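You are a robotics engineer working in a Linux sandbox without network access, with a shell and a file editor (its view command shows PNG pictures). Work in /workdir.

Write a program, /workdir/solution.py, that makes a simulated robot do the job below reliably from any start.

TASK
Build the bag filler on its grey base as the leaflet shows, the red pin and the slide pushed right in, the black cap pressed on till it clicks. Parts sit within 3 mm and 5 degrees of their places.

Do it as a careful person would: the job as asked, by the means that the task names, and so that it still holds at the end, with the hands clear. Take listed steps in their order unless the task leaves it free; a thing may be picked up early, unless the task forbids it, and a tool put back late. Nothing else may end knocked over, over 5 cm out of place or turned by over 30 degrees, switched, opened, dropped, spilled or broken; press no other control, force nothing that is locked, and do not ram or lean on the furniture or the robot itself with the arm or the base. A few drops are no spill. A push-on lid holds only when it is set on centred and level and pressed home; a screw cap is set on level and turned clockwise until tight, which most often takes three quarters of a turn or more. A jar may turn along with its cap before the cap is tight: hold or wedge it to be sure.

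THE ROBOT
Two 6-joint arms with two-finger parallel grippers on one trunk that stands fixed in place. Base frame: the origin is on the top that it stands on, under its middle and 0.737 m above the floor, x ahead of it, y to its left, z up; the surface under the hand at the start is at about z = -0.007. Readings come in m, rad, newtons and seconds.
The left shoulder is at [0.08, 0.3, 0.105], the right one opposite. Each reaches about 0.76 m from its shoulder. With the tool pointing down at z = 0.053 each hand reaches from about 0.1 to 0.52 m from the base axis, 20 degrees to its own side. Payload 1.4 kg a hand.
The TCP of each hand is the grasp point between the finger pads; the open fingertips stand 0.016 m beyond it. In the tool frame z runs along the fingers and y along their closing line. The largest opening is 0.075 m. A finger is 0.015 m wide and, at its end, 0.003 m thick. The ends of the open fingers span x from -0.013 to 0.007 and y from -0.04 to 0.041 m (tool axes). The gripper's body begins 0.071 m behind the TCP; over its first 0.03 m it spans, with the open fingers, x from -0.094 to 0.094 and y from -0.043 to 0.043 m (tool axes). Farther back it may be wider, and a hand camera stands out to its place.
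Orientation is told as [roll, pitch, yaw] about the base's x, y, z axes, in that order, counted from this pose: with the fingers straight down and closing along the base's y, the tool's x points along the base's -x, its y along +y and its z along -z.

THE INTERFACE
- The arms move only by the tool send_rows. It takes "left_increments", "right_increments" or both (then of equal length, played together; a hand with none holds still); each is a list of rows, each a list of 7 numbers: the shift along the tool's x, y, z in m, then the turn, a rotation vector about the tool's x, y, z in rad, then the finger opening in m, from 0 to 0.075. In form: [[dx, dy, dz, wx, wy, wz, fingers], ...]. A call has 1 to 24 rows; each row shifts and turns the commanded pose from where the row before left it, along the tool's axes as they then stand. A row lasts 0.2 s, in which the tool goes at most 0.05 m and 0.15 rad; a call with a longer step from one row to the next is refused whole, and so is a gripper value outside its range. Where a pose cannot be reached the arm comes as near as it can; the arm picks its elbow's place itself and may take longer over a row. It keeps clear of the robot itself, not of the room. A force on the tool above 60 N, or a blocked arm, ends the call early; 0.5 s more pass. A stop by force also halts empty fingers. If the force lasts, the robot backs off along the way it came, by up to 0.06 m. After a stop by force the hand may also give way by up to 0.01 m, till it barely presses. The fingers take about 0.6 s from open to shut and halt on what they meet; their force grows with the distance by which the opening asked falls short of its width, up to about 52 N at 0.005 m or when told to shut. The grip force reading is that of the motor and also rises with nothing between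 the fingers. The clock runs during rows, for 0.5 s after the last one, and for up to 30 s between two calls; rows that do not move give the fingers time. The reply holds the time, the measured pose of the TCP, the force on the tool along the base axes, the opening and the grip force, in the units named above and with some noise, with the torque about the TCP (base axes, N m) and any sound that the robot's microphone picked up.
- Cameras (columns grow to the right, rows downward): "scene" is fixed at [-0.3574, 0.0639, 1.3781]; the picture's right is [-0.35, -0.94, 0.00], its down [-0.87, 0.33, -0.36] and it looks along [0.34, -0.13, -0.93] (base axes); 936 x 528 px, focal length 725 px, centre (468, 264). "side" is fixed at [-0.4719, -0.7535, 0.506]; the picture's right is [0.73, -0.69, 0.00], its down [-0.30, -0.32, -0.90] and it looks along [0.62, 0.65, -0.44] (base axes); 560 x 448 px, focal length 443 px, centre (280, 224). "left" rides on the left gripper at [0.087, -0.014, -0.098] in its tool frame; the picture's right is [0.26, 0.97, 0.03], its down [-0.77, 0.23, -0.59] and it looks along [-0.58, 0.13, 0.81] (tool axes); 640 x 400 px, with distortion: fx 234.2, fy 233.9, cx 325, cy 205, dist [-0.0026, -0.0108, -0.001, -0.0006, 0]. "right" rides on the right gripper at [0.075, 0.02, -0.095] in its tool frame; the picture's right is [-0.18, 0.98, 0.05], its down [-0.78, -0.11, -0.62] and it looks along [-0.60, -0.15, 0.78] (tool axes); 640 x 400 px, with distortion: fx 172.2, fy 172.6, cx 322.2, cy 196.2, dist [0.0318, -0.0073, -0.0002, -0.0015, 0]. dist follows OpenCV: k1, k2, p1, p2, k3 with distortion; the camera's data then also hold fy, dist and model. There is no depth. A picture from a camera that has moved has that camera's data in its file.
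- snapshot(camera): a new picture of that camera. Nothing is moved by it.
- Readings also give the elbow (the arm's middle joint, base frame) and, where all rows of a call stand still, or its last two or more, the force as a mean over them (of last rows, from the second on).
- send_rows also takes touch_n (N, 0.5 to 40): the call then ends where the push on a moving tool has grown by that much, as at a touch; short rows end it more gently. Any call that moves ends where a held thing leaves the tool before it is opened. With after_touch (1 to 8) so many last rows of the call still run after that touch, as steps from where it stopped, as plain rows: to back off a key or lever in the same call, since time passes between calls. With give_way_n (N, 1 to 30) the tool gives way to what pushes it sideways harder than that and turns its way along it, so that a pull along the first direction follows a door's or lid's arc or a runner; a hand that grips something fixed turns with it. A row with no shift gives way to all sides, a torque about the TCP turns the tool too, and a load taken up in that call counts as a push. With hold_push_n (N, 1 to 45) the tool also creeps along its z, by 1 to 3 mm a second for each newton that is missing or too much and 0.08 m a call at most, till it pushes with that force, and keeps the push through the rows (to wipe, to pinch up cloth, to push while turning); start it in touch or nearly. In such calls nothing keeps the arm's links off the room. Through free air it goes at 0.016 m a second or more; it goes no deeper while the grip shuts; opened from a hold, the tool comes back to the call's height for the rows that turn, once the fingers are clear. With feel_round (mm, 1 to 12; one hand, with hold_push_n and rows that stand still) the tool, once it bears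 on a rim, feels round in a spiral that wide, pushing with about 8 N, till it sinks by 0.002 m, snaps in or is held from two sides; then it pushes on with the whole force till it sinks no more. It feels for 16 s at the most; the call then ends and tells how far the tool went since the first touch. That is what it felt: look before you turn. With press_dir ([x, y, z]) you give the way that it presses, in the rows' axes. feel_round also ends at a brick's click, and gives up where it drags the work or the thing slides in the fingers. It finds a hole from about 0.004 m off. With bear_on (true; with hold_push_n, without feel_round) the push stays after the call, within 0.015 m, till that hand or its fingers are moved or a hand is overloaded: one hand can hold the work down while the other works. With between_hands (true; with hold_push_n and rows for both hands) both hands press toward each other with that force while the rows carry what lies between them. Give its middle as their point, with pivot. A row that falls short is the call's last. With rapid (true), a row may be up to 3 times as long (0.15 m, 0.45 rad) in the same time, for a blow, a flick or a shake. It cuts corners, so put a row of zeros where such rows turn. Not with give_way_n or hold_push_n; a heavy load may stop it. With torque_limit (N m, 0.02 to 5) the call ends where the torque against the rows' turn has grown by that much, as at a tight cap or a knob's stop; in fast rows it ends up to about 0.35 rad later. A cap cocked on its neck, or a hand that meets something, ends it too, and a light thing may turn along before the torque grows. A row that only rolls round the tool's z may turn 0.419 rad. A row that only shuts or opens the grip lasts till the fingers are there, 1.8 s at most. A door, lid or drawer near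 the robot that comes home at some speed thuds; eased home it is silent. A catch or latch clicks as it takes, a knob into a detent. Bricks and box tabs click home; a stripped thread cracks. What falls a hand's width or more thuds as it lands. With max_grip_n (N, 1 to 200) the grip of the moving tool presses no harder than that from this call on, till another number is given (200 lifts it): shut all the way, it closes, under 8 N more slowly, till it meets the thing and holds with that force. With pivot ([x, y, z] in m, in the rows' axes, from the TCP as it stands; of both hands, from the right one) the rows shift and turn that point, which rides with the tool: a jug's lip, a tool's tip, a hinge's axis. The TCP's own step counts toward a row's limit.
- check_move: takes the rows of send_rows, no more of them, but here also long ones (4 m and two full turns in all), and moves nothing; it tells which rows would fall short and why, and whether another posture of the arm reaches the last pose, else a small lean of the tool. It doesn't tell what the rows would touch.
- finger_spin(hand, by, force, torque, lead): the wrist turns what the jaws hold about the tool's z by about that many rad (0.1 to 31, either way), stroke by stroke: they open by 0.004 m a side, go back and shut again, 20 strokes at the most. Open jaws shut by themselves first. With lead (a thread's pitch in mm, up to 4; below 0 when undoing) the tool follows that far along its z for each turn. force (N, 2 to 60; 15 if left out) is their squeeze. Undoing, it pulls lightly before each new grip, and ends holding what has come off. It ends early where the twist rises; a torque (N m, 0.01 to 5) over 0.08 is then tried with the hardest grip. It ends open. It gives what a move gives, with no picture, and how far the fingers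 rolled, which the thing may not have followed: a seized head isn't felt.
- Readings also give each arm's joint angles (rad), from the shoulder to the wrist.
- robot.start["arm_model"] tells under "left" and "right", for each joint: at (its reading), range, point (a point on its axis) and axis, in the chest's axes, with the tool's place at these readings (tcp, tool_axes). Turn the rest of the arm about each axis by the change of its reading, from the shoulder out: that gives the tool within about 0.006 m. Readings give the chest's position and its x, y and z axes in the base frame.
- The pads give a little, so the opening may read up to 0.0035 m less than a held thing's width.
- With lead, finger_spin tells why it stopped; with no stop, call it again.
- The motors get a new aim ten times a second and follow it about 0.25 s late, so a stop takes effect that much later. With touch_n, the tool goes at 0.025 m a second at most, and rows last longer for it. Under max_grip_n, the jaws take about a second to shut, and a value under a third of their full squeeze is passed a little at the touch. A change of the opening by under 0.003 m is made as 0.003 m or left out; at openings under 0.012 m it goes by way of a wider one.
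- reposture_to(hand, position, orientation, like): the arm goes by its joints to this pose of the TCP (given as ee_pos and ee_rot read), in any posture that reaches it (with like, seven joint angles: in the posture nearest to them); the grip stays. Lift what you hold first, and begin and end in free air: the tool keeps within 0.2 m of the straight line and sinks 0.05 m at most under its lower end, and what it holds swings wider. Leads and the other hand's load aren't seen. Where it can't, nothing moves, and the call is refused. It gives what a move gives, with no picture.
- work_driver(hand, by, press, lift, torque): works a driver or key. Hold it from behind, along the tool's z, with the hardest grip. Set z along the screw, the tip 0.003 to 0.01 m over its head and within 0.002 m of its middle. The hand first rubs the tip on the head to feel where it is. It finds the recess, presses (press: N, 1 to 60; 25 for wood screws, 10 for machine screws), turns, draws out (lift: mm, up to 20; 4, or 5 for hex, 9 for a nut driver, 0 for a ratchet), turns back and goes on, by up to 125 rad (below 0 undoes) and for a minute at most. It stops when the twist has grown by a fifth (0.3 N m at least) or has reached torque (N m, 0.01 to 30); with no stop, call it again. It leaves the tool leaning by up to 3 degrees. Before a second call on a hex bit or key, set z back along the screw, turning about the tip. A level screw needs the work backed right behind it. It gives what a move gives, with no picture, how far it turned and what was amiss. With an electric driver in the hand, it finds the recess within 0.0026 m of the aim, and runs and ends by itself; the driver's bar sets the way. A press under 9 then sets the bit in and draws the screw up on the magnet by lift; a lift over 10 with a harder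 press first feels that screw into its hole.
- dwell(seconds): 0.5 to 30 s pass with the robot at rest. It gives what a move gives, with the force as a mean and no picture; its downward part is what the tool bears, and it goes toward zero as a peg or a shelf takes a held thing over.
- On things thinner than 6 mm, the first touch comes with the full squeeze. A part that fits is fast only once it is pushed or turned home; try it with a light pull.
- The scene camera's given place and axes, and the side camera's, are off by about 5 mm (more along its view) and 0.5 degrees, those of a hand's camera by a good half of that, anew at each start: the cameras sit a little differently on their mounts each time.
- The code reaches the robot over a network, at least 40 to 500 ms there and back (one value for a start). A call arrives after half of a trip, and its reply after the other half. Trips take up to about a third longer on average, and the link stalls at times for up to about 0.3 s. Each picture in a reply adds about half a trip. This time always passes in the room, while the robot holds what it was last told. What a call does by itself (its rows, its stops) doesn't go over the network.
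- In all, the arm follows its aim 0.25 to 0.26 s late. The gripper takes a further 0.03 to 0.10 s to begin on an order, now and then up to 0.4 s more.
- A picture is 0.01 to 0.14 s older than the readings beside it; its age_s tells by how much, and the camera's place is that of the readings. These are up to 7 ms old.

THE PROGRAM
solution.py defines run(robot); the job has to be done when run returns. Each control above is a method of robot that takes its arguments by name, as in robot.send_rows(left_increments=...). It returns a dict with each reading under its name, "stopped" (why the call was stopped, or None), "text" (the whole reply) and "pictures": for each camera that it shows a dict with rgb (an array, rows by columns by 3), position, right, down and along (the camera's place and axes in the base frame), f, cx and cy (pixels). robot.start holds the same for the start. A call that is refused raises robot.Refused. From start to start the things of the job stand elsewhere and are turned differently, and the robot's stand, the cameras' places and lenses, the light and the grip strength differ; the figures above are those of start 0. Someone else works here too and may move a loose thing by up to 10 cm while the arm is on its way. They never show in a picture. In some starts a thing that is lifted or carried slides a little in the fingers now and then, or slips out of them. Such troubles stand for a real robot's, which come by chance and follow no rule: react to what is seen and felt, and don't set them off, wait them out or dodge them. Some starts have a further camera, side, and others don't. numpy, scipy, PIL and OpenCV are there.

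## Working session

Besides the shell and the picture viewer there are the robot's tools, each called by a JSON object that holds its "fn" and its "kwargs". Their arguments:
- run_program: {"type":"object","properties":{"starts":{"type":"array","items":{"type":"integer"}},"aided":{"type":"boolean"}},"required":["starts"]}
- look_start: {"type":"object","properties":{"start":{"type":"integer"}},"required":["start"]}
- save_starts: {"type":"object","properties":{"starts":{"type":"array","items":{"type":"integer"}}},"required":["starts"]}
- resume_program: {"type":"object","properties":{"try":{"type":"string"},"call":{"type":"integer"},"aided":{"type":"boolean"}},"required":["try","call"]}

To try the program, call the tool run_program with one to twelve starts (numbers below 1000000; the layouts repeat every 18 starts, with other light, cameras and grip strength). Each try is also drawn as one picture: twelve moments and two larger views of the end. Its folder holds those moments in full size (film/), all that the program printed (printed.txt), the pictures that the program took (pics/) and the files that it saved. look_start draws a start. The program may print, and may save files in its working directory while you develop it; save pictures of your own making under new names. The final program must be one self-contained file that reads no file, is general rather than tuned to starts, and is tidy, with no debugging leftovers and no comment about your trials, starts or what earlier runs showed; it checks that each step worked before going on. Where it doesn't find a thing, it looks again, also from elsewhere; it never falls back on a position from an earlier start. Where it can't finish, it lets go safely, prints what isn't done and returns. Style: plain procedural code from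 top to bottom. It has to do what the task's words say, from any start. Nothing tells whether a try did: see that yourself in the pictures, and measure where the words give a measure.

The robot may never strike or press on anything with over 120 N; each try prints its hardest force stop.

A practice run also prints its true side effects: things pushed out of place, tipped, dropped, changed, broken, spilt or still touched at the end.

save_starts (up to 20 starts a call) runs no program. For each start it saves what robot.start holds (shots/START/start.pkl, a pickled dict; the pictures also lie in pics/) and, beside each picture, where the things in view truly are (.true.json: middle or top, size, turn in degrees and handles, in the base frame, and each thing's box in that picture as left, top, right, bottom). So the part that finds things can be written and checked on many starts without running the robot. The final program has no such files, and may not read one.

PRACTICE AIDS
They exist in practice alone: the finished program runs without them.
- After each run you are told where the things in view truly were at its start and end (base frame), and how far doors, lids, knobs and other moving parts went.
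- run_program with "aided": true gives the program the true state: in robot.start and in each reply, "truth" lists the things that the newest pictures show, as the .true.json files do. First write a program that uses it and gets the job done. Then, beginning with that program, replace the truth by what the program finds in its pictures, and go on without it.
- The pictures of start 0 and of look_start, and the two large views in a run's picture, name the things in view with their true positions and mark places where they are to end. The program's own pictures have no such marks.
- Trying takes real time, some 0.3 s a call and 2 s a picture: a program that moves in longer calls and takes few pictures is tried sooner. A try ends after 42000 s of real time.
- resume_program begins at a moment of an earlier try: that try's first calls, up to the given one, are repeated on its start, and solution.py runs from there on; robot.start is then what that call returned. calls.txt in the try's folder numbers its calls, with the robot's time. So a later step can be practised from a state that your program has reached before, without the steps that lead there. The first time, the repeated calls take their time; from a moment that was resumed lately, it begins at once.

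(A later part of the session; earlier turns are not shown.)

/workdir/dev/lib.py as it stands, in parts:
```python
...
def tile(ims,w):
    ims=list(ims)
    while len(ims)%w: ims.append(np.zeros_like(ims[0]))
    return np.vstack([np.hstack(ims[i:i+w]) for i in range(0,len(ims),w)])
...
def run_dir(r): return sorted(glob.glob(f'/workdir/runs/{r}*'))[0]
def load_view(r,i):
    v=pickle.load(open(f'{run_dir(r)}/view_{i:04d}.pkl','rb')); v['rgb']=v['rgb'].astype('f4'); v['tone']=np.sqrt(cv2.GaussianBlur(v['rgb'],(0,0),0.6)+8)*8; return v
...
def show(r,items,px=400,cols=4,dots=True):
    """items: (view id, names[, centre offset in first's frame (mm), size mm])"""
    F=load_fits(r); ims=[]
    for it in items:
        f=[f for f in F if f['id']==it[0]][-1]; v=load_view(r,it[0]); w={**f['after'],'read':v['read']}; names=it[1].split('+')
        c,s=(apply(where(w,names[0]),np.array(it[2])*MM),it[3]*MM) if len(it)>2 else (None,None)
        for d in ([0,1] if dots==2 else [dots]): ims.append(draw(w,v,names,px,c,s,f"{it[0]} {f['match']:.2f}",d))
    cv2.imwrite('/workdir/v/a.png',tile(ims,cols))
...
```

{"fn": "run_program", "kwargs": {"starts": [209,213,215,217,218,219,220,221,223], "aided": true}}

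```text
start 209: the program ran to its end; ended at 1148 s after 550 calls; force stops 0; side effects: none; picture: runs/041_start209/film.png
truly, at the start (base frame, m): filler base middle [0.291, -0.073, 0.022], turned 86.0 degrees; spill dish middle [0.445, -0.011, 0.002], turned -96.0 degrees; filler column middle [0.125, 0.133, 0.008], turned -149.0 degrees; red locking pin middle [0.236, 0.289, 0.016], turned -91.0 degrees; filler head middle [0.478, 0.421, 0.021], turned -108.0 degrees; bag spout middle [0.433, -0.311, 0.019], turned -109.0 degrees; portion slide middle [0.258, -0.374, 0.013], turned -98.0 degrees; slide cover middle [0.155, -0.203, 0.003], turned -107.0 degrees; cracker hopper middle [0.575, -0.302, 0.034], turned -92.0 degrees; hopper lid middle [0.44, -0.194, 0.006], turned -75.0 degrees; column cap middle [0.069, 0.166, -0.001], turned -155.0 degrees; filler parts board middle [0.335, 0.218, 0.007], turned -91.0 degrees; insulating bar middle [0.329, -0.51, -0.002], turned 2.0 degrees; black arm grip middle [0.539, -0.552, 0.001], turned -126.0 degrees; jaw cover middle [0.351, -0.592, -0.003], turned 13.0 degrees; filler leaflet middle [0.615, 0.023, 0.125], turned -90.0 degrees
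truly, at the end (base frame, m): filler base middle [0.291, -0.073, 0.022], turned 86.0 degrees; spill dish middle [0.333, -0.057, 0.014], turned -95.0 degrees; filler column middle [0.252, -0.124, 0.088], turned -94.0 degrees; red locking pin middle [0.257, -0.126, 0.026], turned 74.0 degrees; filler head middle [0.283, -0.08, 0.121], turned 86.0 degrees; bag spout middle [0.333, -0.056, 0.089], turned -113.0 degrees; portion slide middle [0.251, -0.048, 0.141], turned 86.0 degrees; slide cover middle [0.257, -0.049, 0.153], turned -95.0 degrees; cracker hopper middle [0.258, -0.047, 0.19], turned -39.0 degrees; hopper lid middle [0.259, -0.046, 0.239], turned -35.0 degrees; column cap middle [0.252, -0.123, 0.171], turned -157.0 degrees
the bag filler is built

start 213: the program ran to its end; ended at 1257 s after 552 calls; force stops 0; side effects: none; picture: runs/041_start213/film.png
truly, at the start (base frame, m): filler base middle [0.304, 0.033, 0.025], turned -173.0 degrees; spill dish middle [0.46, 0.066, 0.005], turned -84.0 degrees; filler column middle [0.558, 0.34, 0.079], turned -141.0 degrees; red locking pin middle [0.165, 0.334, 0.019], turned -74.0 degrees; filler head middle [0.271, 0.296, 0.035], turned -88.0 degrees; bag spout middle [0.34, -0.089, 0.022], turned 28.0 degrees; portion slide middle [0.332, -0.286, 0.016], turned -173.0 degrees; slide cover middle [0.157, -0.129, 0.006], turned -168.0 degrees; cracker hopper middle [0.585, -0.199, 0.037], turned -168.0 degrees; hopper lid middle [0.467, -0.097, 0.009], turned -77.0 degrees; column cap middle [0.089, 0.14, 0.002], turned -2.0 degrees; insulating bar middle [0.373, -0.394, 0.001], turned 41.0 degrees; filler parts board middle [0.279, 0.293, 0.01], turned -74.0 degrees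; black arm grip middle [0.556, -0.372, 0.004], turned -40.0 degrees; jaw cover middle [0.411, -0.479, 0.0], turned 12.0 degrees; brass terminal nut middle [0.453, -0.547, 0.002], turned -119.0 degrees
truly, at the end (base frame, m): filler base middle [0.304, 0.033, 0.025], turned -173.0 degrees; spill dish middle [0.279, 0.071, 0.017], turned 7.0 degrees; filler column middle [0.362, 0.005, 0.091], turned -173.0 degrees; filler head middle [0.313, 0.027, 0.124], turned -173.0 degrees; bag spout middle [0.278, 0.072, 0.092], turned 4.0 degrees; portion slide middle [0.288, -0.011, 0.144], turned -173.0 degrees; slide cover middle [0.287, -0.003, 0.156], turned -173.0 degrees; cracker hopper middle [0.286, -0.003, 0.193], turned -135.0 degrees; hopper lid middle [0.286, -0.003, 0.242], turned -55.0 degrees; column cap middle [0.361, 0.005, 0.174], turned -69.0 degrees
the bag filler is built

start 215: the program ran to its end; ended at 1185 s after 563 calls; force stops 0; side effects: none; picture: runs/041_start215/film.png
truly, at the start (base frame, m): filler base middle [0.32, 0.232, 0.024], turned -85.0 degrees; spill dish middle [0.13, 0.15, 0.004], turned 82.0 degrees; filler column middle [0.365, 0.39, 0.086], turned -146.0 degrees; red locking pin middle [0.256, 0.557, 0.018], turned -88.0 degrees; filler head middle [0.415, 0.596, 0.032], turned 102.0 degrees; bag spout middle [0.358, -0.031, 0.021], turned 23.0 degrees; portion slide middle [0.127, -0.011, 0.015], turned 140.0 degrees; slide cover middle [0.464, 0.232, 0.005], turned 15.0 degrees; cracker hopper middle [0.545, -0.065, 0.036], turned 164.0 degrees; hopper lid middle [0.455, 0.096, 0.008], turned -106.0 degrees; column cap middle [0.145, 0.41, 0.001], turned 69.0 degrees; jaw cover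 middle [0.341, -0.3, -0.001], turned 1.0 degrees; insulating bar middle [0.343, -0.214, 0.0], turned -7.0 degrees; black arm grip middle [0.511, -0.254, 0.002], turned -63.0 degrees; brass terminal nut middle [0.33, -0.407, 0.0], turned -78.0 degrees; brass terminal nut middle [0.234, -0.379, 0.0], turned -123.0 degrees
truly, at the end (base frame, m): filler base middle [0.32, 0.232, 0.024], turned -85.0 degrees; spill dish middle [0.279, 0.209, 0.016], turned 94.0 degrees; filler column middle [0.35, 0.29, 0.09], turned 95.0 degrees; red locking pin middle [0.344, 0.29, 0.027], turned -84.0 degrees; filler head middle [0.326, 0.241, 0.123], turned -85.0 degrees; bag spout middle [0.281, 0.208, 0.091], turned 74.0 degrees; portion slide middle [0.363, 0.214, 0.143], turned -85.0 degrees; slide cover middle [0.357, 0.215, 0.155], turned -85.0 degrees; cracker hopper middle [0.358, 0.214, 0.192], turned -176.0 degrees; hopper lid middle [0.359, 0.212, 0.241], turned -146.0 degrees; column cap middle [0.35, 0.289, 0.173], turned -45.0 degrees
the bag filler is built

start 217: the program ran to its end; ended at 991 s after 462 calls; force stops 0; side effects: none; picture: runs/041_start217/film.png
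truly, at the start (base frame, m): filler base middle [0.248, 0.185, 0.021], turned -81.0 degrees; spill dish middle [0.39, 0.224, 0.001], turned -98.0 degrees; filler column middle [0.325, 0.657, 0.075], turned -163.0 degrees; red locking pin middle [0.153, 0.521, 0.015], turned -85.0 degrees; filler head middle [0.255, 0.429, 0.031], turned -120.0 degrees; bag spout middle [0.041, 0.107, 0.018], turned 58.0 degrees; portion slide middle [0.275, -0.023, 0.012], turned 12.0 degrees; slide cover middle [0.381, -0.039, 0.002], turned 176.0 degrees; cracker hopper middle [0.531, -0.109, 0.033], turned 123.0 degrees; hopper lid middle [0.417, 0.073, 0.005], turned -93.0 degrees; column cap middle [0.137, 0.401, 0.006], turned 10.0 degrees; jaw cover middle [0.36, -0.311, -0.004], turned 10.0 degrees; brass terminal nut middle [0.371, -0.362, -0.002], turned -82.0 degrees; insulating bar middle [0.389, -0.219, -0.003], turned 11.0 degrees; filler leaflet middle [0.567, 0.268, 0.124], turned -80.0 degrees; black arm grip middle [0.561, -0.245, 0.0], turned -81.0 degrees
truly, at the end (base frame, m): filler base middle [0.251, 0.186, 0.021], turned -83.0 degrees; spill dish middle [0.212, 0.161, 0.013], turned -83.0 degrees; filler column middle [0.28, 0.245, 0.087], turned 97.0 degrees; red locking pin middle [0.274, 0.244, 0.025], turned 85.0 degrees; filler head middle [0.257, 0.195, 0.12], turned -83.0 degrees; bag spout middle [0.213, 0.162, 0.088], turned 138.0 degrees; portion slide middle [0.295, 0.171, 0.14], turned -83.0 degrees; slide cover middle [0.288, 0.169, 0.152], turned -83.0 degrees; cracker hopper middle [0.288, 0.168, 0.189], turned 155.0 degrees; hopper lid middle [0.289, 0.167, 0.238], turned -160.0 degrees; column cap middle [0.28, 0.244, 0.17], turned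 -102.0 degrees
the bag filler is built

start 218: the program ran to its end; ended at 953 s after 476 calls; force stops 0; side effects: none; picture: runs/041_start218/film.png
truly, at the start (base frame, m): filler base middle [0.338, 0.083, 0.026], turned -102.0 degrees; spill dish middle [0.314, -0.229, 0.006], turned 61.0 degrees; filler column middle [0.5, 0.419, 0.088], turned 123.0 degrees; red locking pin middle [0.373, 0.423, 0.02], turned -102.0 degrees; filler head middle [0.38, 0.279, 0.03], turned 170.0 degrees; bag spout middle [0.168, -0.041, 0.023], turned -120.0 degrees; portion slide middle [0.159, -0.163, 0.017], turned -170.0 degrees; slide cover middle [0.459, -0.024, 0.007], turned -105.0 degrees; cracker hopper middle [0.461, -0.285, 0.038], turned -136.0 degrees; hopper lid middle [0.352, -0.077, 0.01], turned -124.0 degrees; column cap middle [0.201, 0.366, 0.003], turned 27.0 degrees; filler parts board middle [0.455, 0.334, 0.011], turned -102.0 degrees; insulating bar middle [0.234, -0.374, 0.002], turned -20.0 degrees; black arm grip middle [0.446, -0.493, 0.004], turned -60.0 degrees; jaw cover middle [0.221, -0.436, 0.001], turned -24.0 degrees; brass terminal nut middle [0.173, -0.485, 0.002], turned -66.0 degrees
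truly, at the end (base frame, m): filler base middle [0.338, 0.083, 0.026], turned -102.0 degrees; spill dish middle [0.293, 0.072, 0.018], turned 78.0 degrees; filler column middle [0.383, 0.13, 0.092], turned 78.0 degrees; red locking pin middle [0.377, 0.131, 0.029], turned -102.0 degrees; filler head middle [0.346, 0.09, 0.124], turned -102.0 degrees; bag spout middle [0.293, 0.072, 0.093], turned -57.0 degrees; portion slide middle [0.373, 0.054, 0.145], turned -101.0 degrees; slide cover middle [0.367, 0.055, 0.157], turned -102.0 degrees; cracker hopper middle [0.366, 0.054, 0.194], turned -107.0 degrees; hopper lid middle [0.366, 0.053, 0.243], turned -136.0 degrees; column cap middle [0.382, 0.129, 0.175], turned -45.0 degrees
the bag filler is built

start 219: the program ran to its end; ended at 1182 s after 551 calls; force stops 0; side effects: none; picture: runs/041_start219/film.png
truly, at the start (base frame, m): filler base middle [0.336, 0.051, 0.026], turned -99.0 degrees; spill dish middle [0.475, 0.08, 0.006], turned 85.0 degrees; filler column middle [0.385, 0.192, 0.08], turned -10.0 degrees; red locking pin middle [0.343, 0.396, 0.02], turned -99.0 degrees; filler head middle [0.404, 0.304, 0.036], turned -107.0 degrees; bag spout middle [0.215, -0.066, 0.023], turned -173.0 degrees; portion slide middle [0.31, -0.226, 0.017], turned 154.0 degrees; slide cover middle [0.109, 0.057, 0.007], turned -90.0 degrees; cracker hopper middle [0.543, -0.255, 0.038], turned 113.0 degrees; hopper lid middle [0.452, -0.117, 0.01], turned -101.0 degrees; column cap middle [0.261, 0.393, 0.003], turned -97.0 degrees; filler parts board middle [0.43, 0.312, 0.011], turned -99.0 degrees; insulating bar middle [0.288, -0.4, 0.002], turned 5.0 degrees; black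 arm grip middle [0.443, -0.461, 0.004], turned -127.0 degrees; jaw cover middle [0.192, -0.468, 0.001], turned -21.0 degrees; brass terminal nut middle [0.243, -0.569, 0.002], turned -61.0 degrees
truly, at the end (base frame, m): filler base middle [0.336, 0.051, 0.026], turned -99.0 degrees; spill dish middle [0.292, 0.037, 0.018], turned -99.0 degrees; filler column middle [0.38, 0.099, 0.092], turned -99.0 degrees; red locking pin middle [0.374, 0.1, 0.029], turned 93.0 degrees; filler head middle [0.344, 0.058, 0.125], turned -99.0 degrees; bag spout middle [0.292, 0.038, 0.093], turned -123.0 degrees; portion slide middle [0.374, 0.023, 0.145], turned -100.0 degrees; slide cover middle [0.367, 0.024, 0.157], turned -99.0 degrees; cracker hopper middle [0.366, 0.023, 0.194], turned 145.0 degrees; hopper lid middle [0.367, 0.021, 0.243], turned -81.0 degrees; column cap middle [0.379, 0.098, 0.175], turned -170.0 degrees
the bag filler is built

start 220: the program ran to its end; ended at 1175 s after 510 calls; force stops 0; side effects: none; picture: runs/041_start220/film.png
truly, at the start (base frame, m): filler base middle [0.343, 0.332, 0.023], turned -95.0 degrees; spill dish middle [0.158, 0.262, 0.003], turned -97.0 degrees; filler column middle [0.338, 0.743, 0.077], turned -55.0 degrees; red locking pin middle [0.286, 0.655, 0.017], turned -91.0 degrees; filler head middle [0.427, 0.531, 0.033], turned 44.0 degrees; bag spout middle [0.176, 0.396, 0.02], turned -47.0 degrees; portion slide middle [0.309, 0.11, 0.014], turned 142.0 degrees; slide cover middle [0.488, 0.355, 0.004], turned 81.0 degrees; cracker hopper middle [0.488, 0.011, 0.035], turned -134.0 degrees; hopper lid middle [0.454, 0.126, 0.007], turned 113.0 degrees; column cap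 middle [0.083, 0.604, 0.0], turned -71.0 degrees; brass terminal nut middle [0.335, -0.242, -0.001], turned -136.0 degrees; heating element middle [0.426, -0.397, 0.015], turned -74.0 degrees; element board middle [0.426, -0.397, 0.005], turned -74.0 degrees; jaw cover middle [0.365, -0.172, -0.002], turned -8.0 degrees; brass terminal nut middle [0.241, -0.298, -0.001], turned -81.0 degrees
truly, at the end (base frame, m): filler base middle [0.343, 0.332, 0.023], turned -95.0 degrees; spill dish middle [0.299, 0.315, 0.015], turned -95.0 degrees; filler column middle [0.382, 0.383, 0.089], turned -95.0 degrees; red locking pin middle [0.376, 0.384, 0.026], turned -98.0 degrees; filler head middle [0.35, 0.339, 0.122], turned -95.0 degrees; bag spout middle [0.299, 0.315, 0.09], turned -127.0 degrees; portion slide middle [0.382, 0.307, 0.142], turned -95.0 degrees; slide cover middle [0.375, 0.307, 0.154], turned 85.0 degrees; cracker hopper middle [0.374, 0.305, 0.191], turned -95.0 degrees; hopper lid middle [0.374, 0.303, 0.24], turned 139.0 degrees; column cap middle [0.382, 0.382, 0.172], turned -179.0 degrees
the bag filler is built

start 221: the program ran to its end; ended at 1477 s after 692 calls; force stops 0; side effects: none; picture: runs/041_start221/film.png
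truly, at the start (base frame, m): filler base middle [0.258, -0.026, 0.024], turned 82.0 degrees; spill dish middle [0.408, -0.134, 0.004], turned -85.0 degrees; filler column middle [0.564, 0.217, 0.078], turned 73.0 degrees; red locking pin middle [0.282, 0.289, 0.018], turned -96.0 degrees; filler head middle [0.365, 0.205, 0.034], turned -105.0 degrees; bag spout middle [0.056, -0.105, 0.021], turned 149.0 degrees; portion slide middle [0.216, -0.406, 0.015], turned -178.0 degrees; slide cover middle [0.214, -0.194, 0.005], turned 38.0 degrees; cracker hopper middle [0.429, -0.407, 0.036], turned -154.0 degrees; hopper lid middle [0.385, -0.265, 0.008], turned 29.0 degrees; column cap middle [0.115, 0.15, 0.001], turned -169.0 degrees; filler parts board middle [0.373, 0.21, 0.009], turned -96.0 degrees; insulating bar middle [0.25, -0.508, 0.0], turned -7.0 degrees; black arm grip middle [0.47, -0.55, 0.002], turned -101.0 degrees; filler leaflet middle [0.611, -0.075, 0.126], turned -96.0 degrees; jaw cover middle [0.213, -0.553, -0.001], turned -9.0 degrees
truly, at the end (base frame, m): filler base middle [0.258, -0.026, 0.024], turned 82.0 degrees; spill dish middle [0.303, -0.013, 0.016], turned -98.0 degrees; filler column middle [0.216, -0.075, 0.09], turned 82.0 degrees; red locking pin middle [0.221, -0.076, 0.027], turned 79.0 degrees; filler head middle [0.25, -0.033, 0.122], turned 82.0 degrees; bag spout middle [0.303, -0.011, 0.091], turned -114.0 degrees; portion slide middle [0.22, 0.002, 0.143], turned 82.0 degrees; slide cover middle [0.226, 0.001, 0.155], turned 82.0 degrees; cracker hopper middle [0.226, 0.003, 0.192], turned -74.0 degrees; hopper lid middle [0.227, 0.004, 0.241], turned 96.0 degrees; column cap middle [0.216, -0.074, 0.173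], turned 157.0 degrees
the head has slipped out of the fingers
the head has slipped out of the fingers
the bag filler is built

start 223: the program ran to its end; ended at 1020 s after 484 calls; force stops 0; side effects: none; picture: runs/041_start223/film.png
truly, at the start (base frame, m): filler base middle [0.29, 0.255, 0.029], turned -93.0 degrees; spill dish middle [0.453, 0.231, 0.009], turned -81.0 degrees; filler column middle [0.415, 0.33, 0.083], turned 42.0 degrees; red locking pin middle [0.19, 0.657, 0.023], turned -101.0 degrees; filler head middle [0.365, 0.606, 0.038], turned -8.0 degrees; bag spout middle [0.161, 0.183, 0.026], turned 15.0 degrees; portion slide middle [0.183, -0.08, 0.02], turned -148.0 degrees; slide cover middle [0.12, 0.059, 0.01], turned -25.0 degrees; cracker hopper middle [0.347, -0.118, 0.041], turned -96.0 degrees; hopper lid middle [0.338, 0.086, 0.013], turned -31.0 degrees; column cap middle [0.155, 0.494, 0.014], turned -1.0 degrees; black arm grip middle [0.448, -0.224, 0.007], turned -63.0 degrees; brass terminal nut middle [0.295, -0.327, 0.005], turned -96.0 degrees; jaw cover middle [0.262, -0.267, 0.004], turned -6.0 degrees; insulating bar middle [0.275, -0.207, 0.005], turned -14.0 degrees; heating element middle [0.353, -0.472, 0.021], turned -113.0 degrees
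truly, at the end (base frame, m): filler base middle [0.295, 0.256, 0.029], turned -96.0 degrees; spill dish middle [0.251, 0.24, 0.021], turned -96.0 degrees; filler column middle [0.335, 0.307, 0.095], turned 84.0 degrees; red locking pin middle [0.33, 0.309, 0.032], turned -95.0 degrees; filler head middle [0.303, 0.263, 0.127], turned -96.0 degrees; bag spout middle [0.252, 0.24, 0.095], turned 25.0 degrees; portion slide middle [0.334, 0.231, 0.148], turned -96.0 degrees; slide cover middle [0.327, 0.23, 0.16], turned 84.0 degrees; cracker hopper middle [0.326, 0.229, 0.197], turned -58.0 degrees; hopper lid middle [0.325, 0.229, 0.246], turned -22.0 degrees; column cap middle [0.335, 0.306, 0.178], turned -95.0 degrees
the bag filler is built
```

```bash
cd /workdir/dev; export OMP_NUM_THREADS=1 OPENBLAS_NUM_THREADS=1; python3 judge.py '041*'; python3 moves.py '041*'; for d in ../runs/041*; do echo $d; grep -E "set down|won't do|not brought|unsteady|FAILED|slipped|NOT|no press|no push|CRASH" $d/log.txt | cut -c1-110; done
```

```text
041_start209 550 calls OK dis1.7 col1.5 pin0.8 hea0.3 cap2.2 spo1.8 sli1.2 cov1.2 hop2.7 lid1.6
041_start213 552 calls OK dis1.3 col0.9 pin0.8 hea0.5 cap2.2 spo0.3 sli0.9 cov2.0 hop1.6 lid0.7
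041_start215 563 calls OK dis1.2 col0.4 pin1.1 hea0.4 cap2.2 spo1.4 sli1.4 cov1.4 hop1.9 lid2.3
041_start217 462 calls OK dis0.5 col1.1 pin0.6 hea1.0 cap2.2 spo2.1 sli1.0 cov1.4 hop1.6 lid1.6
041_start218 476 calls OK dis0.5 col0.9 pin1.6 hea1.1 cap2.4 spo1.5 sli1.0 cov0.9 hop1.9 lid1.2
041_start219 551 calls OK dis1.1 col1.2 pin1.0 hea1.1 cap2.4 spo1.4 sli1.3 cov1.6 hop1.9 lid2.3
041_start220 510 calls OK dis1.0 col1.1 pin1.5 hea0.3 cap2.2 spo0.8 sli0.8 cov1.4 hop2.7 lid2.1
041_start221 692 calls OK dis1.2 col0.8 pin0.7 hea1.0 cap2.2 spo1.1 sli1.5 cov1.4 hop2.5 lid1.6
041_start223 484 calls OK dis0.7 col0.7 pin1.4 hea1.6 cap2.2 spo1.1 sli0.7 cov1.5 hop1.9 lid1.2
041_start209 138-145(pin) board [-1,5,0,-1]
041_start213 123-128(pin) head [-6,2,46,0]; 128-130(pin) head [-119,-269,3,-92]; 130-132(pin) head [0,4,-34,0]; 132-139(pin) head [-4,-4,-26,0]; 168-172(pin) board [-1,4,0,0]
041_start215 
041_start217 449-456(lid) base [3,1,0,-2]
041_start218 
041_start219 164-169(pin) head [10,-1,0,-2]; 164-169(pin) board [11,-2,0,-2]; 169-176(pin) head [7,-4,0,-2]; 169-176(pin) board [7,-5,0,-2]; 200-208(pin) head [1,-5,0,1]; 200-208(pin) board [1,-5,0,1]
041_start220 
041_start221 
041_start223 145-147(pin) base [3,1,0,-1]
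../runs/041_start209
[18]  see r17 head+++ 0 NOT SEEN [0.0 0.0 0.0 0.0 0.0 0.0] err [5.1 7.4 -5.5] yaw -0.1 tilt 14.4/15
[81]  see l81 column 27 NOT SEEN [0.0 0.0 0.0 0.0 0.0 0.0] err [28.6 -4.1 1.4] yaw -3.7 tilt 91.5/87
[83]  see l83 column 36 NOT SEEN [0.0 0.0 0.0 0.0 0.0 0.0] err [28.6 -4.1 1.4] yaw -3.7 tilt 91.5/87
[85]  see l85 column 32 NOT SEEN [0.0 0.0 0.0 0.0 0.0 0.0] err [28.6 -4.1 1.4] yaw -3.7 tilt 91.5/87
[87]  see l87 column 22 NOT SEEN [0.0 0.0 0.0 0.0 0.0 0.0] err [28.6 -4.1 1.4] yaw -3.7 tilt 91.5/87
[234]  see l234 base+++ 0 0 0 NOT SEEN [0.0 0.0 0.0 0.0 0.0 0.0] err [-1.4 -2.2 -0.0] yaw -0.6 tilt 0.7/0
[249]  see l249 base+++ 0 0 0 NOT SEEN [0.0 0.0 0.0 0.0 0.0 0.0] err [3.6 0.1 -0.0] yaw -0.7 tilt 0.7/0
[285] set down
../runs/041_start213
[18]  see r17 head+++ 0 NOT SEEN [0.0 0.0 0.0 0.0 0.0 0.0] err [-0.0 2.4 0.1] yaw 0.6 tilt 0.2/0
[128] set down
[172] set down
[193]  see r193 pin 18 23 NOT SEEN [0.0 0.0 0.0 0.0 0.0 0.0] err [75.5 58.8 0.2] yaw -34.1 tilt 88.9/90
[198]  see r198 pin 13 17 NOT SEEN [0.0 0.0 0.0 0.0 0.0 0.0] err [75.5 58.8 0.2] yaw -34.1 tilt 88.9/90
[204]  see r204 pin 44 45 NOT SEEN [0.0 0.0 0.0 0.0 0.0 0.0] err [13.7 7.4 17.1] yaw -32.1 tilt 5.9/90
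[237]  see l236 base++ 0 0 0 NOT SEEN [0.0 0.0 0.0 0.0 0.0 0.0] err [0.9 0.1 1.0] yaw 0.2 tilt 0.2/0
../runs/041_start215
[18]  see r12 head+++ 0 NOT SEEN [0.0 0.0 0.0 0.0 0.0 0.0] err [3.3 3.4 -2.5] yaw -0.3 tilt 17.9/18
[18]  see r17 head+++ 0 NOT SEEN [0.0 0.0 0.0 0.0 0.0 0.0] err [2.6 3.8 -2.4] yaw -0.2 tilt 17.9/18
[116] set down
[234] set down
[439] set down
../runs/041_start217
[18]  see r12 head+++ 0 NOT SEEN [0.0 0.0 0.0 0.0 0.0 0.0] err [2.5 1.5 -1.9] yaw 0.2 tilt 0.7/0
[18]  see r17 head+++ 0 NOT SEEN [0.0 0.0 0.0 0.0 0.0 0.0] err [1.1 2.1 -2.3] yaw 0.2 tilt 0.6/0
[147] no press
[179] NOT still dish [-0.1 -5.4 -0.2 1.1 1.7 -0.6] 2.1615607422239793
[406]  see l405 base++++++++ 0 0 0 NOT SEEN [0.0 0.0 0.0 0.0 0.0 0.0] err [2.7 0.4 0.1] yaw -0.0 tilt 0.1/0
[444] NOT still pin [0.7 -1.8 0.3 0.5 -0.0 0.6] 1.1084298751394832
../runs/041_start218
[18]  see r17 head+++ 0 NOT SEEN [0.0 0.0 0.0 0.0 0.0 0.0] err [2.8 -3.7 -0.5] yaw 0.5 tilt 19.7/20
[28]  see l25 head+++++ 0 NOT SEEN [0.0 0.0 0.0 0.0 0.0 0.0] err [1.0 -3.6 0.2] yaw 0.4 tilt 19.4/20
[111]  see l111 base+ 0 0 0 NOT SEEN [0.0 0.0 0.0 0.0 0.0 0.0] err [2.6 -1.8 -1.5] yaw -0.6 tilt 0.3/0
../runs/041_start219
[18]  see r17 head+++ 0 NOT SEEN [0.0 0.0 0.0 0.0 0.0 0.0] err [0.5 -1.5 -3.6] yaw -0.0 tilt 0.2/0
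[103] set down
[179]  see l179 pin 38 34 NOT SEEN [0.0 0.0 0.0 0.0 0.0 0.0] err [-14.6 17.1 -12.3] yaw -4.5 tilt 80.0/91
[312]  see l312 cap 14 15 NOT SEEN [0.0 0.0 0.0 0.0 0.0 0.0] err [-49.0 -78.2 -1.5] yaw 9.0 tilt 0.1/0
../runs/041_start220
[18]  see r12 head+++ 0 NOT SEEN [0.0 0.0 0.0 0.0 0.0 0.0] err [-0.4 6.0 -5.3] yaw 0.3 tilt 0.2/0
[18]  see r17 head+++ 0 NOT SEEN [0.0 0.0 0.0 0.0 0.0 0.0] err [-0.4 6.6 -5.0] yaw 0.3 tilt 0.2/0
[178] set down
[233]  see l233 cap 9 14 NOT SEEN [0.0 0.0 0.0 0.0 0.0 0.0] err [79.7 45.5 -2.1] yaw -21.0 tilt 0.2/0
[317] set down
[388] set down
../runs/041_start221
[30]  see l30 column 43 44 NOT SEEN [0.0 0.0 0.0 0.0 0.0 0.0] err [-5.7 -66.7 -2.8] yaw -26.0 tilt 0.8/0
[33]  see r33 column 46 48 NOT SEEN [0.0 0.0 0.0 0.0 0.0 0.0] err [-309.5 -155.6 -71.5] yaw -8.3 tilt 87.3/0
[39]  see r39 column 40 43 NOT SEEN [0.0 0.0 0.0 0.0 0.0 0.0] err [-382.4 -244.9 -65.3] yaw 39.9 tilt 92.6/0
[100]  see r100 column 39 38 NOT SEEN [0.0 0.0 0.0 0.0 0.0 0.0] err [-387.1 -236.6 -62.9] yaw 2.3 tilt 89.0/0
[103]  see r103 column 47 44 NOT SEEN [0.0 0.0 0.0 0.0 0.0 0.0] err [-312.9 -250.5 -62.2] yaw 28.7 tilt 85.8/0
[112]  see l112 column 47 NOT SEEN [0.0 0.0 0.0 0.0 0.0 0.0] err [-384.4 -233.8 -62.7] yaw 1.2 tilt 87.6/0
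[114]  see l114 column 46 NOT SEEN [0.0 0.0 0.0 0.0 0.0 0.0] err [-384.4 -233.8 -62.7] yaw 1.2 tilt 87.6/0
[119]  see l119 column 40 NOT SEEN [0.0 0.0 0.0 0.0 0.0 0.0] err [-384.5 -233.3 -63.4] yaw 1.6 tilt 87.8/0
[121]  see l121 column 45 NOT SEEN [0.0 0.0 0.0 0.0 0.0 0.0] err [-384.5 -233.3 -63.4] yaw 1.6 tilt 87.8/0
[123]  see l123 column 44 NOT SEEN [0.0 0.0 0.0 0.0 0.0 0.0] err [-384.5 -233.3 -63.4] yaw 1.6 tilt 87.8/0
[132]  see l132 column 44 NOT SEEN [0.0 0.0 0.0 0.0 0.0 0.0] err [-385.3 -229.8 -63.4] yaw 1.7 tilt 87.6/0
[134]  see r134 column 25 NOT SEEN [0.0 0.0 0.0 0.0 0.0 0.0] err [-385.3 -229.8 -63.4] yaw 1.7 tilt 87.6/0
[136]  see l136 column 41 NOT SEEN [0.0 0.0 0.0 0.0 0.0 0.0] err [-385.3 -229.8 -63.4] yaw 1.7 tilt 87.6/0
[139]  see l139 column 45 47 NOT SEEN [0.0 0.0 0.0 0.0 0.0 0.0] err [-385.3 -229.8 -63.4] yaw 1.7 tilt 87.6/0
[227] set down
[256] set down
[360] NOT still dish [-3.7 -1.8 2.8 0.0 0.7 0.0] 1.386723217799755
[376] the head has slipped out of the fingers
[395] the head has slipped out of the fingers
../runs/041_start223
[18]  see r12 head+++ 0 NOT SEEN [0.0 0.0 0.0 0.0 0.0 0.0] err [-1.4 4.3 -1.4] yaw 0.2 tilt 2.6/3
[18]  see r17 head+++ 0 NOT SEEN [0.0 0.0 0.0 0.0 0.0 0.0] err [-2.5 5.0 -1.5] yaw 0.3 tilt 2.6/3
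```

```bash
cd /workdir/runs; awk -F'[][]' '$2>=18 && $2<=165' 041_start221/log.txt | grep -E "column|hole|checkpoint" | cut -c1-150; cat ../dev/p10_find.py
```

```text
[28]  find column 0.47 61s [557.6 149.5 -8.7]
[30]  see l30 column 43 44 NOT SEEN [0.0 0.0 0.0 0.0 0.0 0.0] err [-5.7 -66.7 -2.8] yaw -26.0 tilt 0.8/0
[31]  find column 0.43 31s [337.6 49.7 2.6]
[33]  see r33 column 46 48 NOT SEEN [0.0 0.0 0.0 0.0 0.0 0.0] err [-309.5 -155.6 -71.5] yaw -8.3 tilt 87.3/0
[34]  find column 0.00 25s [337.6 49.7 -5008.9]
[37]  find column 0.46 28s [191.6 55.5 16.5]
[39]  see r39 column 40 43 NOT SEEN [0.0 0.0 0.0 0.0 0.0 0.0] err [-382.4 -244.9 -65.3] yaw 39.9 tilt 92.6/0
[40]  find column 0.54 33s [194.0 64.5 12.9]
[42]  see r42 column 43 53 moved [-3.8 -0.7 0.6 -1.0 -5.7 -0.4] err [-386.1 -236.2 -62.9] yaw 2.4 tilt 89.0/0
[52] == checkpoint dish 570s
[97] == checkpoint column 678s
[100]  see r100 column 39 38 NOT SEEN [0.0 0.0 0.0 0.0 0.0 0.0] err [-387.1 -236.6 -62.9] yaw 2.3 tilt 89.0/0
[101]  find column 0.46 10s [270.1 48.1 9.7]
[103]  see r103 column 47 44 NOT SEEN [0.0 0.0 0.0 0.0 0.0 0.0] err [-312.9 -250.5 -62.2] yaw 28.7 tilt 85.8/0
[104]  find column 0.63 9s [190.2 61.6 13.8]
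[106]  see l106 column 57 56 moved [1.2 3.8 -0.9 -0.7 -1.1 -0.0] err [-385.6 -234.6 -61.6] yaw 0.8 tilt 87.6/0
[108]  see l108 column 50 moved [1.1 0.0 -0.5 -0.0 -1.3 0.3] err [-384.0 -234.6 -62.4] yaw 2.1 tilt 87.8/0
[110]  see l110 column 49 moved [-0.0 0.7 -0.5 -0.1 0.4 -0.2] err [-384.4 -233.8 -62.7] yaw 1.2 tilt 87.6/0
[112]  see l112 column 47 NOT SEEN [0.0 0.0 0.0 0.0 0.0 0.0] err [-384.4 -233.8 -62.7] yaw 1.2 tilt 87.6/0
[114]  see l114 column 46 NOT SEEN [0.0 0.0 0.0 0.0 0.0 0.0] err [-384.4 -233.8 -62.7] yaw 1.2 tilt 87.6/0
[114]  hole False
[117]  see r117 column 55 55 moved [-0.0 0.5 -0.5 0.1 -0.2 -0.1] err [-384.5 -233.3 -63.4] yaw 1.6 tilt 87.8/0
[119]  see l119 column 40 NOT SEEN [0.0 0.0 0.0 0.0 0.0 0.0] err [-384.5 -233.3 -63.4] yaw 1.6 tilt 87.8/0
[121]  see l121 column 45 NOT SEEN [0.0 0.0 0.0 0.0 0.0 0.0] err [-384.5 -233.3 -63.4] yaw 1.6 tilt 87.8/0
[123]  see l123 column 44 NOT SEEN [0.0 0.0 0.0 0.0 0.0 0.0] err [-384.5 -233.3 -63.4] yaw 1.6 tilt 87.8/0
[125]  see l125 column 49 moved [0.2 -0.1 0.1 -0.0 -0.4 0.1] err [-384.2 -233.4 -63.4] yaw 2.0 tilt 87.8/0
[125]  hole False
[128]  see r128 column 46 51 moved [-1.3 3.1 -0.5 -0.6 -2.9 -0.2] err [-385.9 -230.2 -63.7] yaw 2.4 tilt 87.7/0
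[130]  see l130 column 50 moved [0.8 0.4 0.1 0.0 0.8 -0.1] err [-385.3 -229.8 -63.4] yaw 1.7 tilt 87.6/0
[132]  see l132 column 44 NOT SEEN [0.0 0.0 0.0 0.0 0.0 0.0] err [-385.3 -229.8 -63.4] yaw 1.7 tilt 87.6/0
[134]  see r134 column 25 NOT SEEN [0.0 0.0 0.0 0.0 0.0 0.0] err [-385.3 -229.8 -63.4] yaw 1.7 tilt 87.6/0
[136]  see l136 column 41 NOT SEEN [0.0 0.0 0.0 0.0 0.0 0.0] err [-385.3 -229.8 -63.4] yaw 1.7 tilt 87.6/0
[136]  hole False
[139]  see l139 column 45 47 NOT SEEN [0.0 0.0 0.0 0.0 0.0 0.0] err [-385.3 -229.8 -63.4] yaw 1.7 tilt 87.6/0
[140]  find column 0.00 6s [192.0 70.1 -5008.5]
[143]  find column 0.70 3s [561.5 219.3 -8.3]
[145]  see l145 column 65 65 moved [0.2 0.4 0.3 0.4 -0.1 0.8] err [-1.9 2.6 -2.0] yaw 0.0 tilt 0.3/0
[147]  see l147 column 72 moved [0.5 -0.7 0.3 0.0 -0.1 0.1] err [-1.6 1.9 -1.7] yaw 0.1 tilt 0.2/0
[147]  hole True
[147] column left cost 3.1 spots 0 [98.1 0.0 96.3] [0.0 -0.7 -0.7] [1.0 0.0 0.0]
[152]  see l152 column 76 77 moved [-0.1 0.1 0.4 0.1 -0.2 0.3] err [-2.0 1.8 -1.3] yaw 0.4 tilt 0.2/0
[154]  see l154 column 70 71 moved [0.1 -0.1 -0.0 -0.0 -0.1 0.1] err [-2.0 1.7 -1.3] yaw 0.5 tilt 0.3/0
[159]  see l159 column 71 73 73 47 moved [0.1 -0.3 0.2 -0.0 -0.1 1.1] err [-1.7 1.2 0.5] yaw 1.4 tilt 1.1/1
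[161]  see l161 column 80 82 72 53 moved [1.6 0.8 -0.9 0.4 0.4 0.9] err [1.5 0.8 1.2] yaw 2.8 tilt 5.8/5
# ---------------------------------------------------------------- finding things anywhere on the table
# A colour is a range of three logarithms, taken against the table: brightness, red over green and blue over green.

GREY = [(-0.15, 0.12), (-0.12, 0.25)]
PATCHES = {
    "leaflet": ((0, -22, 132), 160, [(-9, 9)] + GREY),
    "hopper": ((0, 0, 60), 35, [(-0.9, 9), (0.45, 9), (-9, -0.3)]),
    "lid": ((0, 0, 8), 42, [(0.3, 9)] + GREY),
    "board": ((0, 0, 8), 135, [(-0.7, 9), (0.1, 0.4), (-0.8, -0.2)]),
    "base": ((0, 0, 11), 70, [(-1.3, 0.1), (-0.15, 0), (0.13, 0.3)]),
    "spout": ((0, 0, 40), 22, [(-0.9, 9), (-0.05, 0.45), (-9, -0.7)]),
    "slide": ((0, 5, 15), 35, [(0.25, 9)] + GREY),
    "head": ((70, 0, 35), 35, [(-2, 9), (-9, -0.45), (-0.2, 0.4)]),
    "pin": ((0, 0, 7.5), 7, [(-0.9, 9), (0.6, 9), (-0.4, 0.6)]),
    "cap": ((0, 0, 8), 11, [(-9, -0.55)] + GREY),
    "dish": ((0, 0, 10), 40, [(-0.7, 9)] + GREY),
    "cover": ((0, 0, 8), 28, [(-9, 9)] + GREY),
    "column": ((0, 0, 104), 13, [(-9, -0.45)] + GREY),
}
SURE = {"leaflet": 0.27, "board": 0.3, "pin": 0.3, "column": 0.4, "head": 0.42, "spout": 0.42}
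LEAST_COLOUR = {"pin": 0.12, "cap": 0.35, "spout": 0.15, "hopper": 0.15, "lid": 0.3}
ALIKE_UPSIDE_DOWN = ("dish", "cap")
CRADLED = shift(-0.0705, -0.126, 0.024) @ turn(0, -np.pi / 2)
ROLLING_ROOM = 0.12
CELL = 0.005
TOP = np.stack(np.meshgrid(np.arange(-27, 135) * CELL, np.arange(-141, 177) * CELL, 0, indexing="ij"), -1)[:, :, 0]


def prepared(world, view):
    """The view with its camera's pose, what may block it, the table's colour and its edges.

    None where it shows too little of the table, or where it is not yet known well which way the camera looked."""
    then = {**world, "read": view["read"]}
    view = {**view, "eye": where(then, view["camera"]), "things": blockers(then, view)}
    table = apply(where(world, "table"), TOP[27:125:3, 60:300 if known(world, "leaflet") else 225:3].reshape(-1, 3))
    pixels = project(view, apply(inv(view["eye"]), table))
    seen = in_picture(view, pixels) & unhidden(view["eye"][:3, 3], table, view["things"] + surroundings(world)[-2:-1])
    swivel = influence(then, view["camera"])[3:]
    if seen.sum() < 10 or np.trace(swivel @ world["cov"] @ swivel.T) > np.radians(2) ** 2:
        return None
    return {**view, "table tone": np.median(sample(view["tone"], pixels[None, seen])[0], 0),
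            "directions": edge_directions(view["tone"], 0.4)}


def usable(world, views):
    return [view for view in (prepared(world, view) for view in views) if view]


def clarity(view, points):
    """The pixels of the points, and how clearly the view shows them, from 0 to 1."""
    eye = view["eye"][:3, 3]
    pixels = project(view, apply(inv(view["eye"]), points))
    seen = in_picture(view, pixels)
    seen[seen] = unhidden(eye, points[seen], view["things"])
    return pixels, seen * np.minimum(view["f"][0] * 2 * MM / np.linalg.norm(points - eye, axis=1), 1) ** 2


def likeness(view, name, pixels):
    """How much the pixels have the colour of the thing's patch, from 0 to 1."""
    logs = 2 * np.log(np.maximum(sample(view["tone"], pixels), 1) / view["table tone"])
    colours = np.dstack([logs.max(2), logs[..., 0] - logs[..., 1], logs[..., 2] - logs[..., 1]])
    low, high = np.array(PATCHES[name][2]).T
    return np.exp(-(((colours - np.clip(colours, low, high)) / [0.17, 0.09, 0.09]) ** 2).sum(-1))


def past(view, name):
    """The view, with the thing not counted among those that block it."""
    return {**view, "things": [thing for thing in view["things"] if thing[0] is not BODY[name]]}


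def has_colour(world, views, name):
    """Whether the pictures show enough of the thing's colour, in full light or in shade, where it is believed to be."""
    surplus = 0.0
    for view in usable(world, views) if name in LEAST_COLOUR else ():
        pixels, weights = clarity(past(view, name), apply(where(world, name), BODY[name]["inside"][:200]))
        alike = [likeness({**view, "table tone": light * view["table tone"]}, name, pixels[None])[0] for light in (1, 0.6)]
        surplus += (np.max(alike, 0) - LEAST_COLOUR[name]) @ weights
    return surplus >= 0


def nearness(world, name, points):
    """A weight that is less for points far from where the thing has fallen, if it has."""
    if name not in world["fallen"]:
        return 1.0
    return 0.5 + 0.5 * np.exp(-(np.linalg.norm(points[..., :2] - world["fallen"][name], axis=-1) / 0.22) ** 4)


def likely_tiles(world, name, views, height, width):
    """Middles of squares at this height where the views show the thing's colour and bent edges, the best first."""
    points = apply(where(world, "table"), TOP.reshape(-1, 3) + UP * (height + 3 * MM))
    coarse, size, sums = points.reshape(TOP.shape)[1::3, 1::3], PATCHES[name][1] * MM / CELL, 0
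    plumb = points.reshape(TOP.shape)[:, :, None] - np.linspace(0, height - 2 * MM, 3)[:, None] * UP
    if "wall" in world and symmetry(name) > 4:
        world = {**world, "wall": world["wall"] + ROLLING_ROOM}
    open_table = gaps(surroundings(world, ["board", "base"])[:-1], plumb, 0.0, 0.01) > 6 * MM
    for view in views:
        pixels = project(view, apply(inv(view["eye"]), points)).reshape(TOP.shape[:2] + (2,))
        weights = clarity(view, coarse.reshape(-1, 3))[1].reshape(coarse.shape[:2]).repeat(3, 0).repeat(3, 1)
        weights = weights / (1 if view["camera"] != "scene camera" else 3)
        unexplained = open_table & (cv2.erode(weights, np.ones((5, 5))) > 0)
        length = np.hypot(*cv2.split(view["directions"]))[..., None]
        strong = blurred(np.dstack([view["directions"], length]) * length ** 2, 1.2)
        edges = blurred(sample(strong, pixels) * unexplained[..., None], 0.8 * size)
        bent = edges[..., 2] - np.linalg.norm(edges[..., :2], axis=2)
        sums = sums + np.dstack([likeness(view, name, pixels) * weights, bent * weights, weights])
    inner, outer = (means[..., :2] / (means[..., 2:] + 0.1) for means in (blurred(sums, 0.5 * size), blurred(sums, 1.3 * size)))
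    heat = ((inner[..., 0] - 0.6 * outer[..., 0]) * np.tanh(inner[..., 1] / 0.08) * open_table).ravel() * nearness(world, name, points)
    for other, furthest in (("base", 0.75), ("board", 0.95)):
        if known(world, other):
            heat = heat * (1 - (np.linalg.norm(points - where(world, other)[:3, 3], axis=1) / furthest) ** 4).clip(0)
    points = points[np.argsort(-heat)[:(heat > max(0.01, 0.2 * heat.max())).sum()]]
    tiles = np.c_[np.round(points[:, :2] / width) * width, points[:, 2] - 3 * MM]
    return tiles[np.sort(np.unique(tiles.round(3), axis=0, return_index=True)[1])]


def best_views(views, point, radius):
    """The clearest view of the scene camera and the clearest of the hands' for a thing there, each with its weight."""
    around = point + 0.012 * UP + np.vstack([np.zeros(3), about_z(6)[:, :3, 0] * 0.7 * radius])
    rated = sorted([(clarity(view, around)[1].mean(), view) for view in views], key=lambda pair: -pair[0])
    scene, hands = ([pair for pair in rated if (pair[1]["camera"] == "scene camera") == kind] for kind in (True, False))
    return [pair for pair in scene[:1] + hands[:2] if pair[0] > max(0.1, 0.4 * rated[0][0])]


def rough_poses(world, name, rated, rest, spot, step):
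    """Poses near the spot in which the thing's edges run most like those in the views, each with its score."""
    body, patch = BODY[name], np.array(PATCHES[name][0]) * MM
    moves = np.stack(np.meshgrid(*[np.arange(-8, 9) * step] * 2, 0), -1).reshape(-1, 3)
    moves[:, 2] = top_under(world, spot + moves) * (name in PARTS)
    alike = symmetry(name) if abs(rest[2, 2]) > 0.99 else 1
    headings = np.arange(-2, -1.1, 0.05) if name == "leaflet" else np.arange(0, 6.28 / alike, 0.3 if alike > 4 else 0.1)
    poses = shift(spot) @ turn(2, headings) @ shift(-apply(rest, patch)) @ rest
    scores = np.zeros((len(poses), len(moves)))
    for weight, view in rated:
        to_camera = inv(view["eye"]).astype(np.float32)
        blur = min(8.0, 0.55 * step * view["f"][0] / np.linalg.norm(apply(to_camera, spot)))
        directions = blurred(view["directions"], blur) * np.hypot(1, blur / 1.6)
        ray = unit(spot - view["eye"][:3, 3])
        things = [(other, pose) for other, pose in view["things"] if other["radius"] + 1.5 * body["radius"]
                  > np.linalg.norm(np.cross(ray, apply(pose, other["middle"]) - spot))] * int(body["radius"] > 0.09)
        for i, pose in enumerate(poses):
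            edges = visible_edges(view, view["eye"], body, pose, [(body, pose)] + things, 120)
            if len(edges[0]) > 11:
                moved = apply(to_camera @ pose, edges[0]) + (moves @ to_camera[:3, :3].T)[:, None]
                normals = edge_pixels(view, view["eye"], pose, *edges)[1]
                scores[i] += weight * edge_agreement(directions, project(view, moved), normals)
    best = scores.max(1) / sum(weight for weight, _ in rated)
    tops = np.flatnonzero((best >= np.roll(best, 1)) & (best >= np.roll(best, -1)) & (best > 0.8 * best.max()))
    return [(best[i], shift(moves[scores[i].argmax()]) @ poses[i]) for i in tops[np.argsort(-best[tops])][:3]]


def evidence(name, rated, pose):
    """How well the edges in the views agree with the thing's, and how well its colour does; 1 leaves little doubt."""
    body, (patch, radius, _) = BODY[name], PATCHES[name]
    inside = apply(pose, body["inside"][np.linalg.norm(body["inside"] / MM - patch, axis=1) < 1.2 * radius][:60])
    moves = np.stack(np.meshgrid(*[np.arange(-3, 4)] * 2), -1).reshape(-1, 1, 2)
    ratings = np.zeros((len(rated), 2))
    for i, (_, view) in enumerate(rated):
        edges = visible_edges(view, view["eye"], body, pose, [(body, pose)] + past(view, name)["things"])
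        if len(edges[0]) > 11:
            pixels, normals, _ = edge_pixels(view, view["eye"], pose, *edges)
            agreement = edge_agreement(view["directions"], pixels + moves, normals) - 1.6 / np.sqrt(len(normals))
            pixels, weights = clarity(past(view, name), inside)
            colours = likeness(view, name, pixels[None] + moves[agreement.argmax()])[0]
            ratings[i] = agreement.max(), colours @ weights / (weights.sum() + 1e-6)
    edges, colour = np.average(ratings, 0, [weight for weight, _ in rated])
    colour = (colour + ratings[:, 1].max()) / 2
    return edges / (0.85 + 0.45 / len(rated)) / SURE.get(name, 0.5), min(1.0, colour + 0.4)


def try_pose(world, name, rated, pose, slack):
    """Fits the thing to the views from this pose. Gives how well it agrees with them, and the world with that fit.

    The base's own edges and grey may pass for a shiny part, so a fit of one there counts for less."""
    trial, body = at_readings(world, rated[0][1]["read"]), BODY[name]
    tilt = 12 if name in world["fallen"] else {"head": 7, "pin": 3, "column": 1}.get(name, 0.3) + 4 * (abs(pose[2, 2]) < 0.99)
    believe(trial, name, "table", inv(where(world, "table")) @ pose, spread(300, 300, 0.5 * tilt, 0, 0, 0))
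    doubt(trial, name, spread(0, 0, 0, tilt, tilt, 3), apply(trial["value"][name], body["middle"]))
    relative = influence(trial, name) - influence(trial, rated[0][1]["camera"])
    learn(trial, moving(relative, apply(pose, body["middle"]))[:2], np.zeros(2), [slack] * 2)
    if not recognise(trial, [view for _, view in rated], [name]):
        return 0.0, world
    on_base = name in SHINY and top_under(trial, where(trial, name)[None, :3, 3])[0] > 10 * MM
    return np.prod(evidence(name, rated, where(trial, name))) * (0.5 if on_base else 1), at_readings(trial, world["read"])


def top_under(world, points):
    """The height over the table of the board or the base under each point; 0 where there is neither."""
    heights = np.zeros(len(points))
    for name, height in (("base", 12 * MM), ("board", 8 * MM)):
        if known(world, name):
            heights[distance(BODY[name], apply(inv(where(world, name)), points) * [1, 1, 0] + 4 * MM * UP) < 0] = height
    return heights


def loose_parts(world):
    return [name for name in PARTS if world["parent"][name] == "table" and known(world, name)]


def vacant(world, name, pose, slack):
    """Whether the thing could lie in this pose: neither sunk in another one nor within the bore of a loose part."""
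    others, middle = placed(world, ["board"]) * (name != "board") + STAND, apply(pose, BODY[name]["middle"])
    bores = [where(world, other)[:3, 3] for other in loose_parts(world) if other in ("spout", "slide", "cover", "hopper")]
    return (gaps(others, apply(pose, BODY[name]["inside"][:600]), 0.0) > -slack
            and all(np.linalg.norm((bore - middle)[:2]) > 0.015 for bore in bores))


def find(world, name, views, enough=0.4, rounds=5):
    """Searches the views for a thing whose place is not known. Gives how well it agrees with them; 0 if not found."""
    body, views = BODY[name], usable(world, views)
    patch, step = np.array(PATCHES[name][0]) * MM, np.clip(body["radius"] / 14, 2.5 * MM, 0.01)
    searches, best = [], (enough, None)
    if name == "pin" and known(world, "board"):
        pose = where(world, "board") @ CRADLED
        rated = best_views(views, pose[:3, 3], body["radius"])
        if rated and evidence(name, rated, pose)[1] > 0.8:
            believe(world, name, "board", CRADLED, spread(2, 3, 1, 2, 1, 4))
            attach(world, name, "table")
            return 0.9
    for unusual, rest in enumerate(rest_poses(name) if views else []):
        tiles = likely_tiles(world, name, views, apply(rest, patch)[2], 16 * step)
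        tumbled = name in world["fallen"] and name not in ALIKE_UPSIDE_DOWN
        later, trust = (0, 1.0) if not unusual else (0.5, 0.92) if tumbled else (3.5, 0.75)
        searches += [(i + later, trust, rest, tiles[8 * i:8 * i + 8]) for i in range(2 if unusual else rounds)]
    for order, trust, rest, tiles in sorted(searches, key=lambda search: search[0]):
        if order >= rounds or best[0] > (1 - 0.04 * order if trust > 0.9 else 0.6):
            continue
        guesses = []
        for spot in tiles:
            rated = best_views(views, spot, body["radius"])
            for score, pose in rough_poses(world, name, rated, rest, spot, step) if rated else []:
                if vacant(world, name, pose, step + 2 * MM):
                    guesses.append((trust * score / SURE.get(name, 0.5) * evidence(name, rated, pose)[1], pose))
        for score, pose in sorted(guesses, key=lambda guess: -guess[0])[:4]:
            rated = best_views(views, apply(pose, patch), body["radius"])
            if rated and score > 0.2 + 0.6 * best[0]:
                quality, fitted = try_pose(world, name, rated, pose, 0.5 * step + 2 * MM)
                best = max(best, (trust * quality * nearness(world, name, pose[:3, 3]), fitted), key=lambda result: result[0])
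    world.update(best[1] or {})
    return best[0] if best[1] else 0.0
```

```bash
cd /workdir/dev; export OMP_NUM_THREADS=1 OPENBLAS_NUM_THREADS=1; cat > t.py <<'E'
from lib import *
r='041_start221'
ims=[cv2.resize(load_view(r,i)['rgb'].astype('u1')[...,::-1],(640,400)) for i in (30,42,106,143 if os.path.exists(run_dir(r)+'/view_0143.pkl') else 142)]
ims=[((im/255.)**0.6*255).astype('u1') for im in ims]
cv2.imwrite('/workdir/v/b.png',tile(ims,2))
show(r,[(30,'column'),(42,'column'),(106,'column'),(145,'column')],px=320)
a=cv2.imread('/workdir/v/a.png'); b=cv2.imread('/workdir/v/b.png'); cv2.imwrite('/workdir/v/a.png',np.vstack([b,a]))
E
python3 t.py; ls ../runs/041_start221/view_00[0-3]*
```

```text
../runs/041_start221/view_0001.pkl
../runs/041_start221/view_0005.pkl
../runs/041_start221/view_0007.pkl
../runs/041_start221/view_0008.pkl
../runs/041_start221/view_0010.pkl
../runs/041_start221/view_0012.pkl
../runs/041_start221/view_0013.pkl
../runs/041_start221/view_0015.pkl
../runs/041_start221/view_0017.pkl
../runs/041_start221/view_0018.pkl
../runs/041_start221/view_0020.pkl
../runs/041_start221/view_0022.pkl
../runs/041_start221/view_0023.pkl
../runs/041_start221/view_0025.pkl
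../runs/041_start221/view_0027.pkl
../runs/041_start221/view_0028.pkl
../runs/041_start221/view_0030.pkl
../runs/041_start221/view_0031.pkl
../runs/041_start221/view_0033.pkl
../runs/041_start221/view_0034.pkl
../runs/041_start221/view_0036.pkl
../runs/041_start221/view_0037.pkl
../runs/041_start221/view_0039.pkl
```

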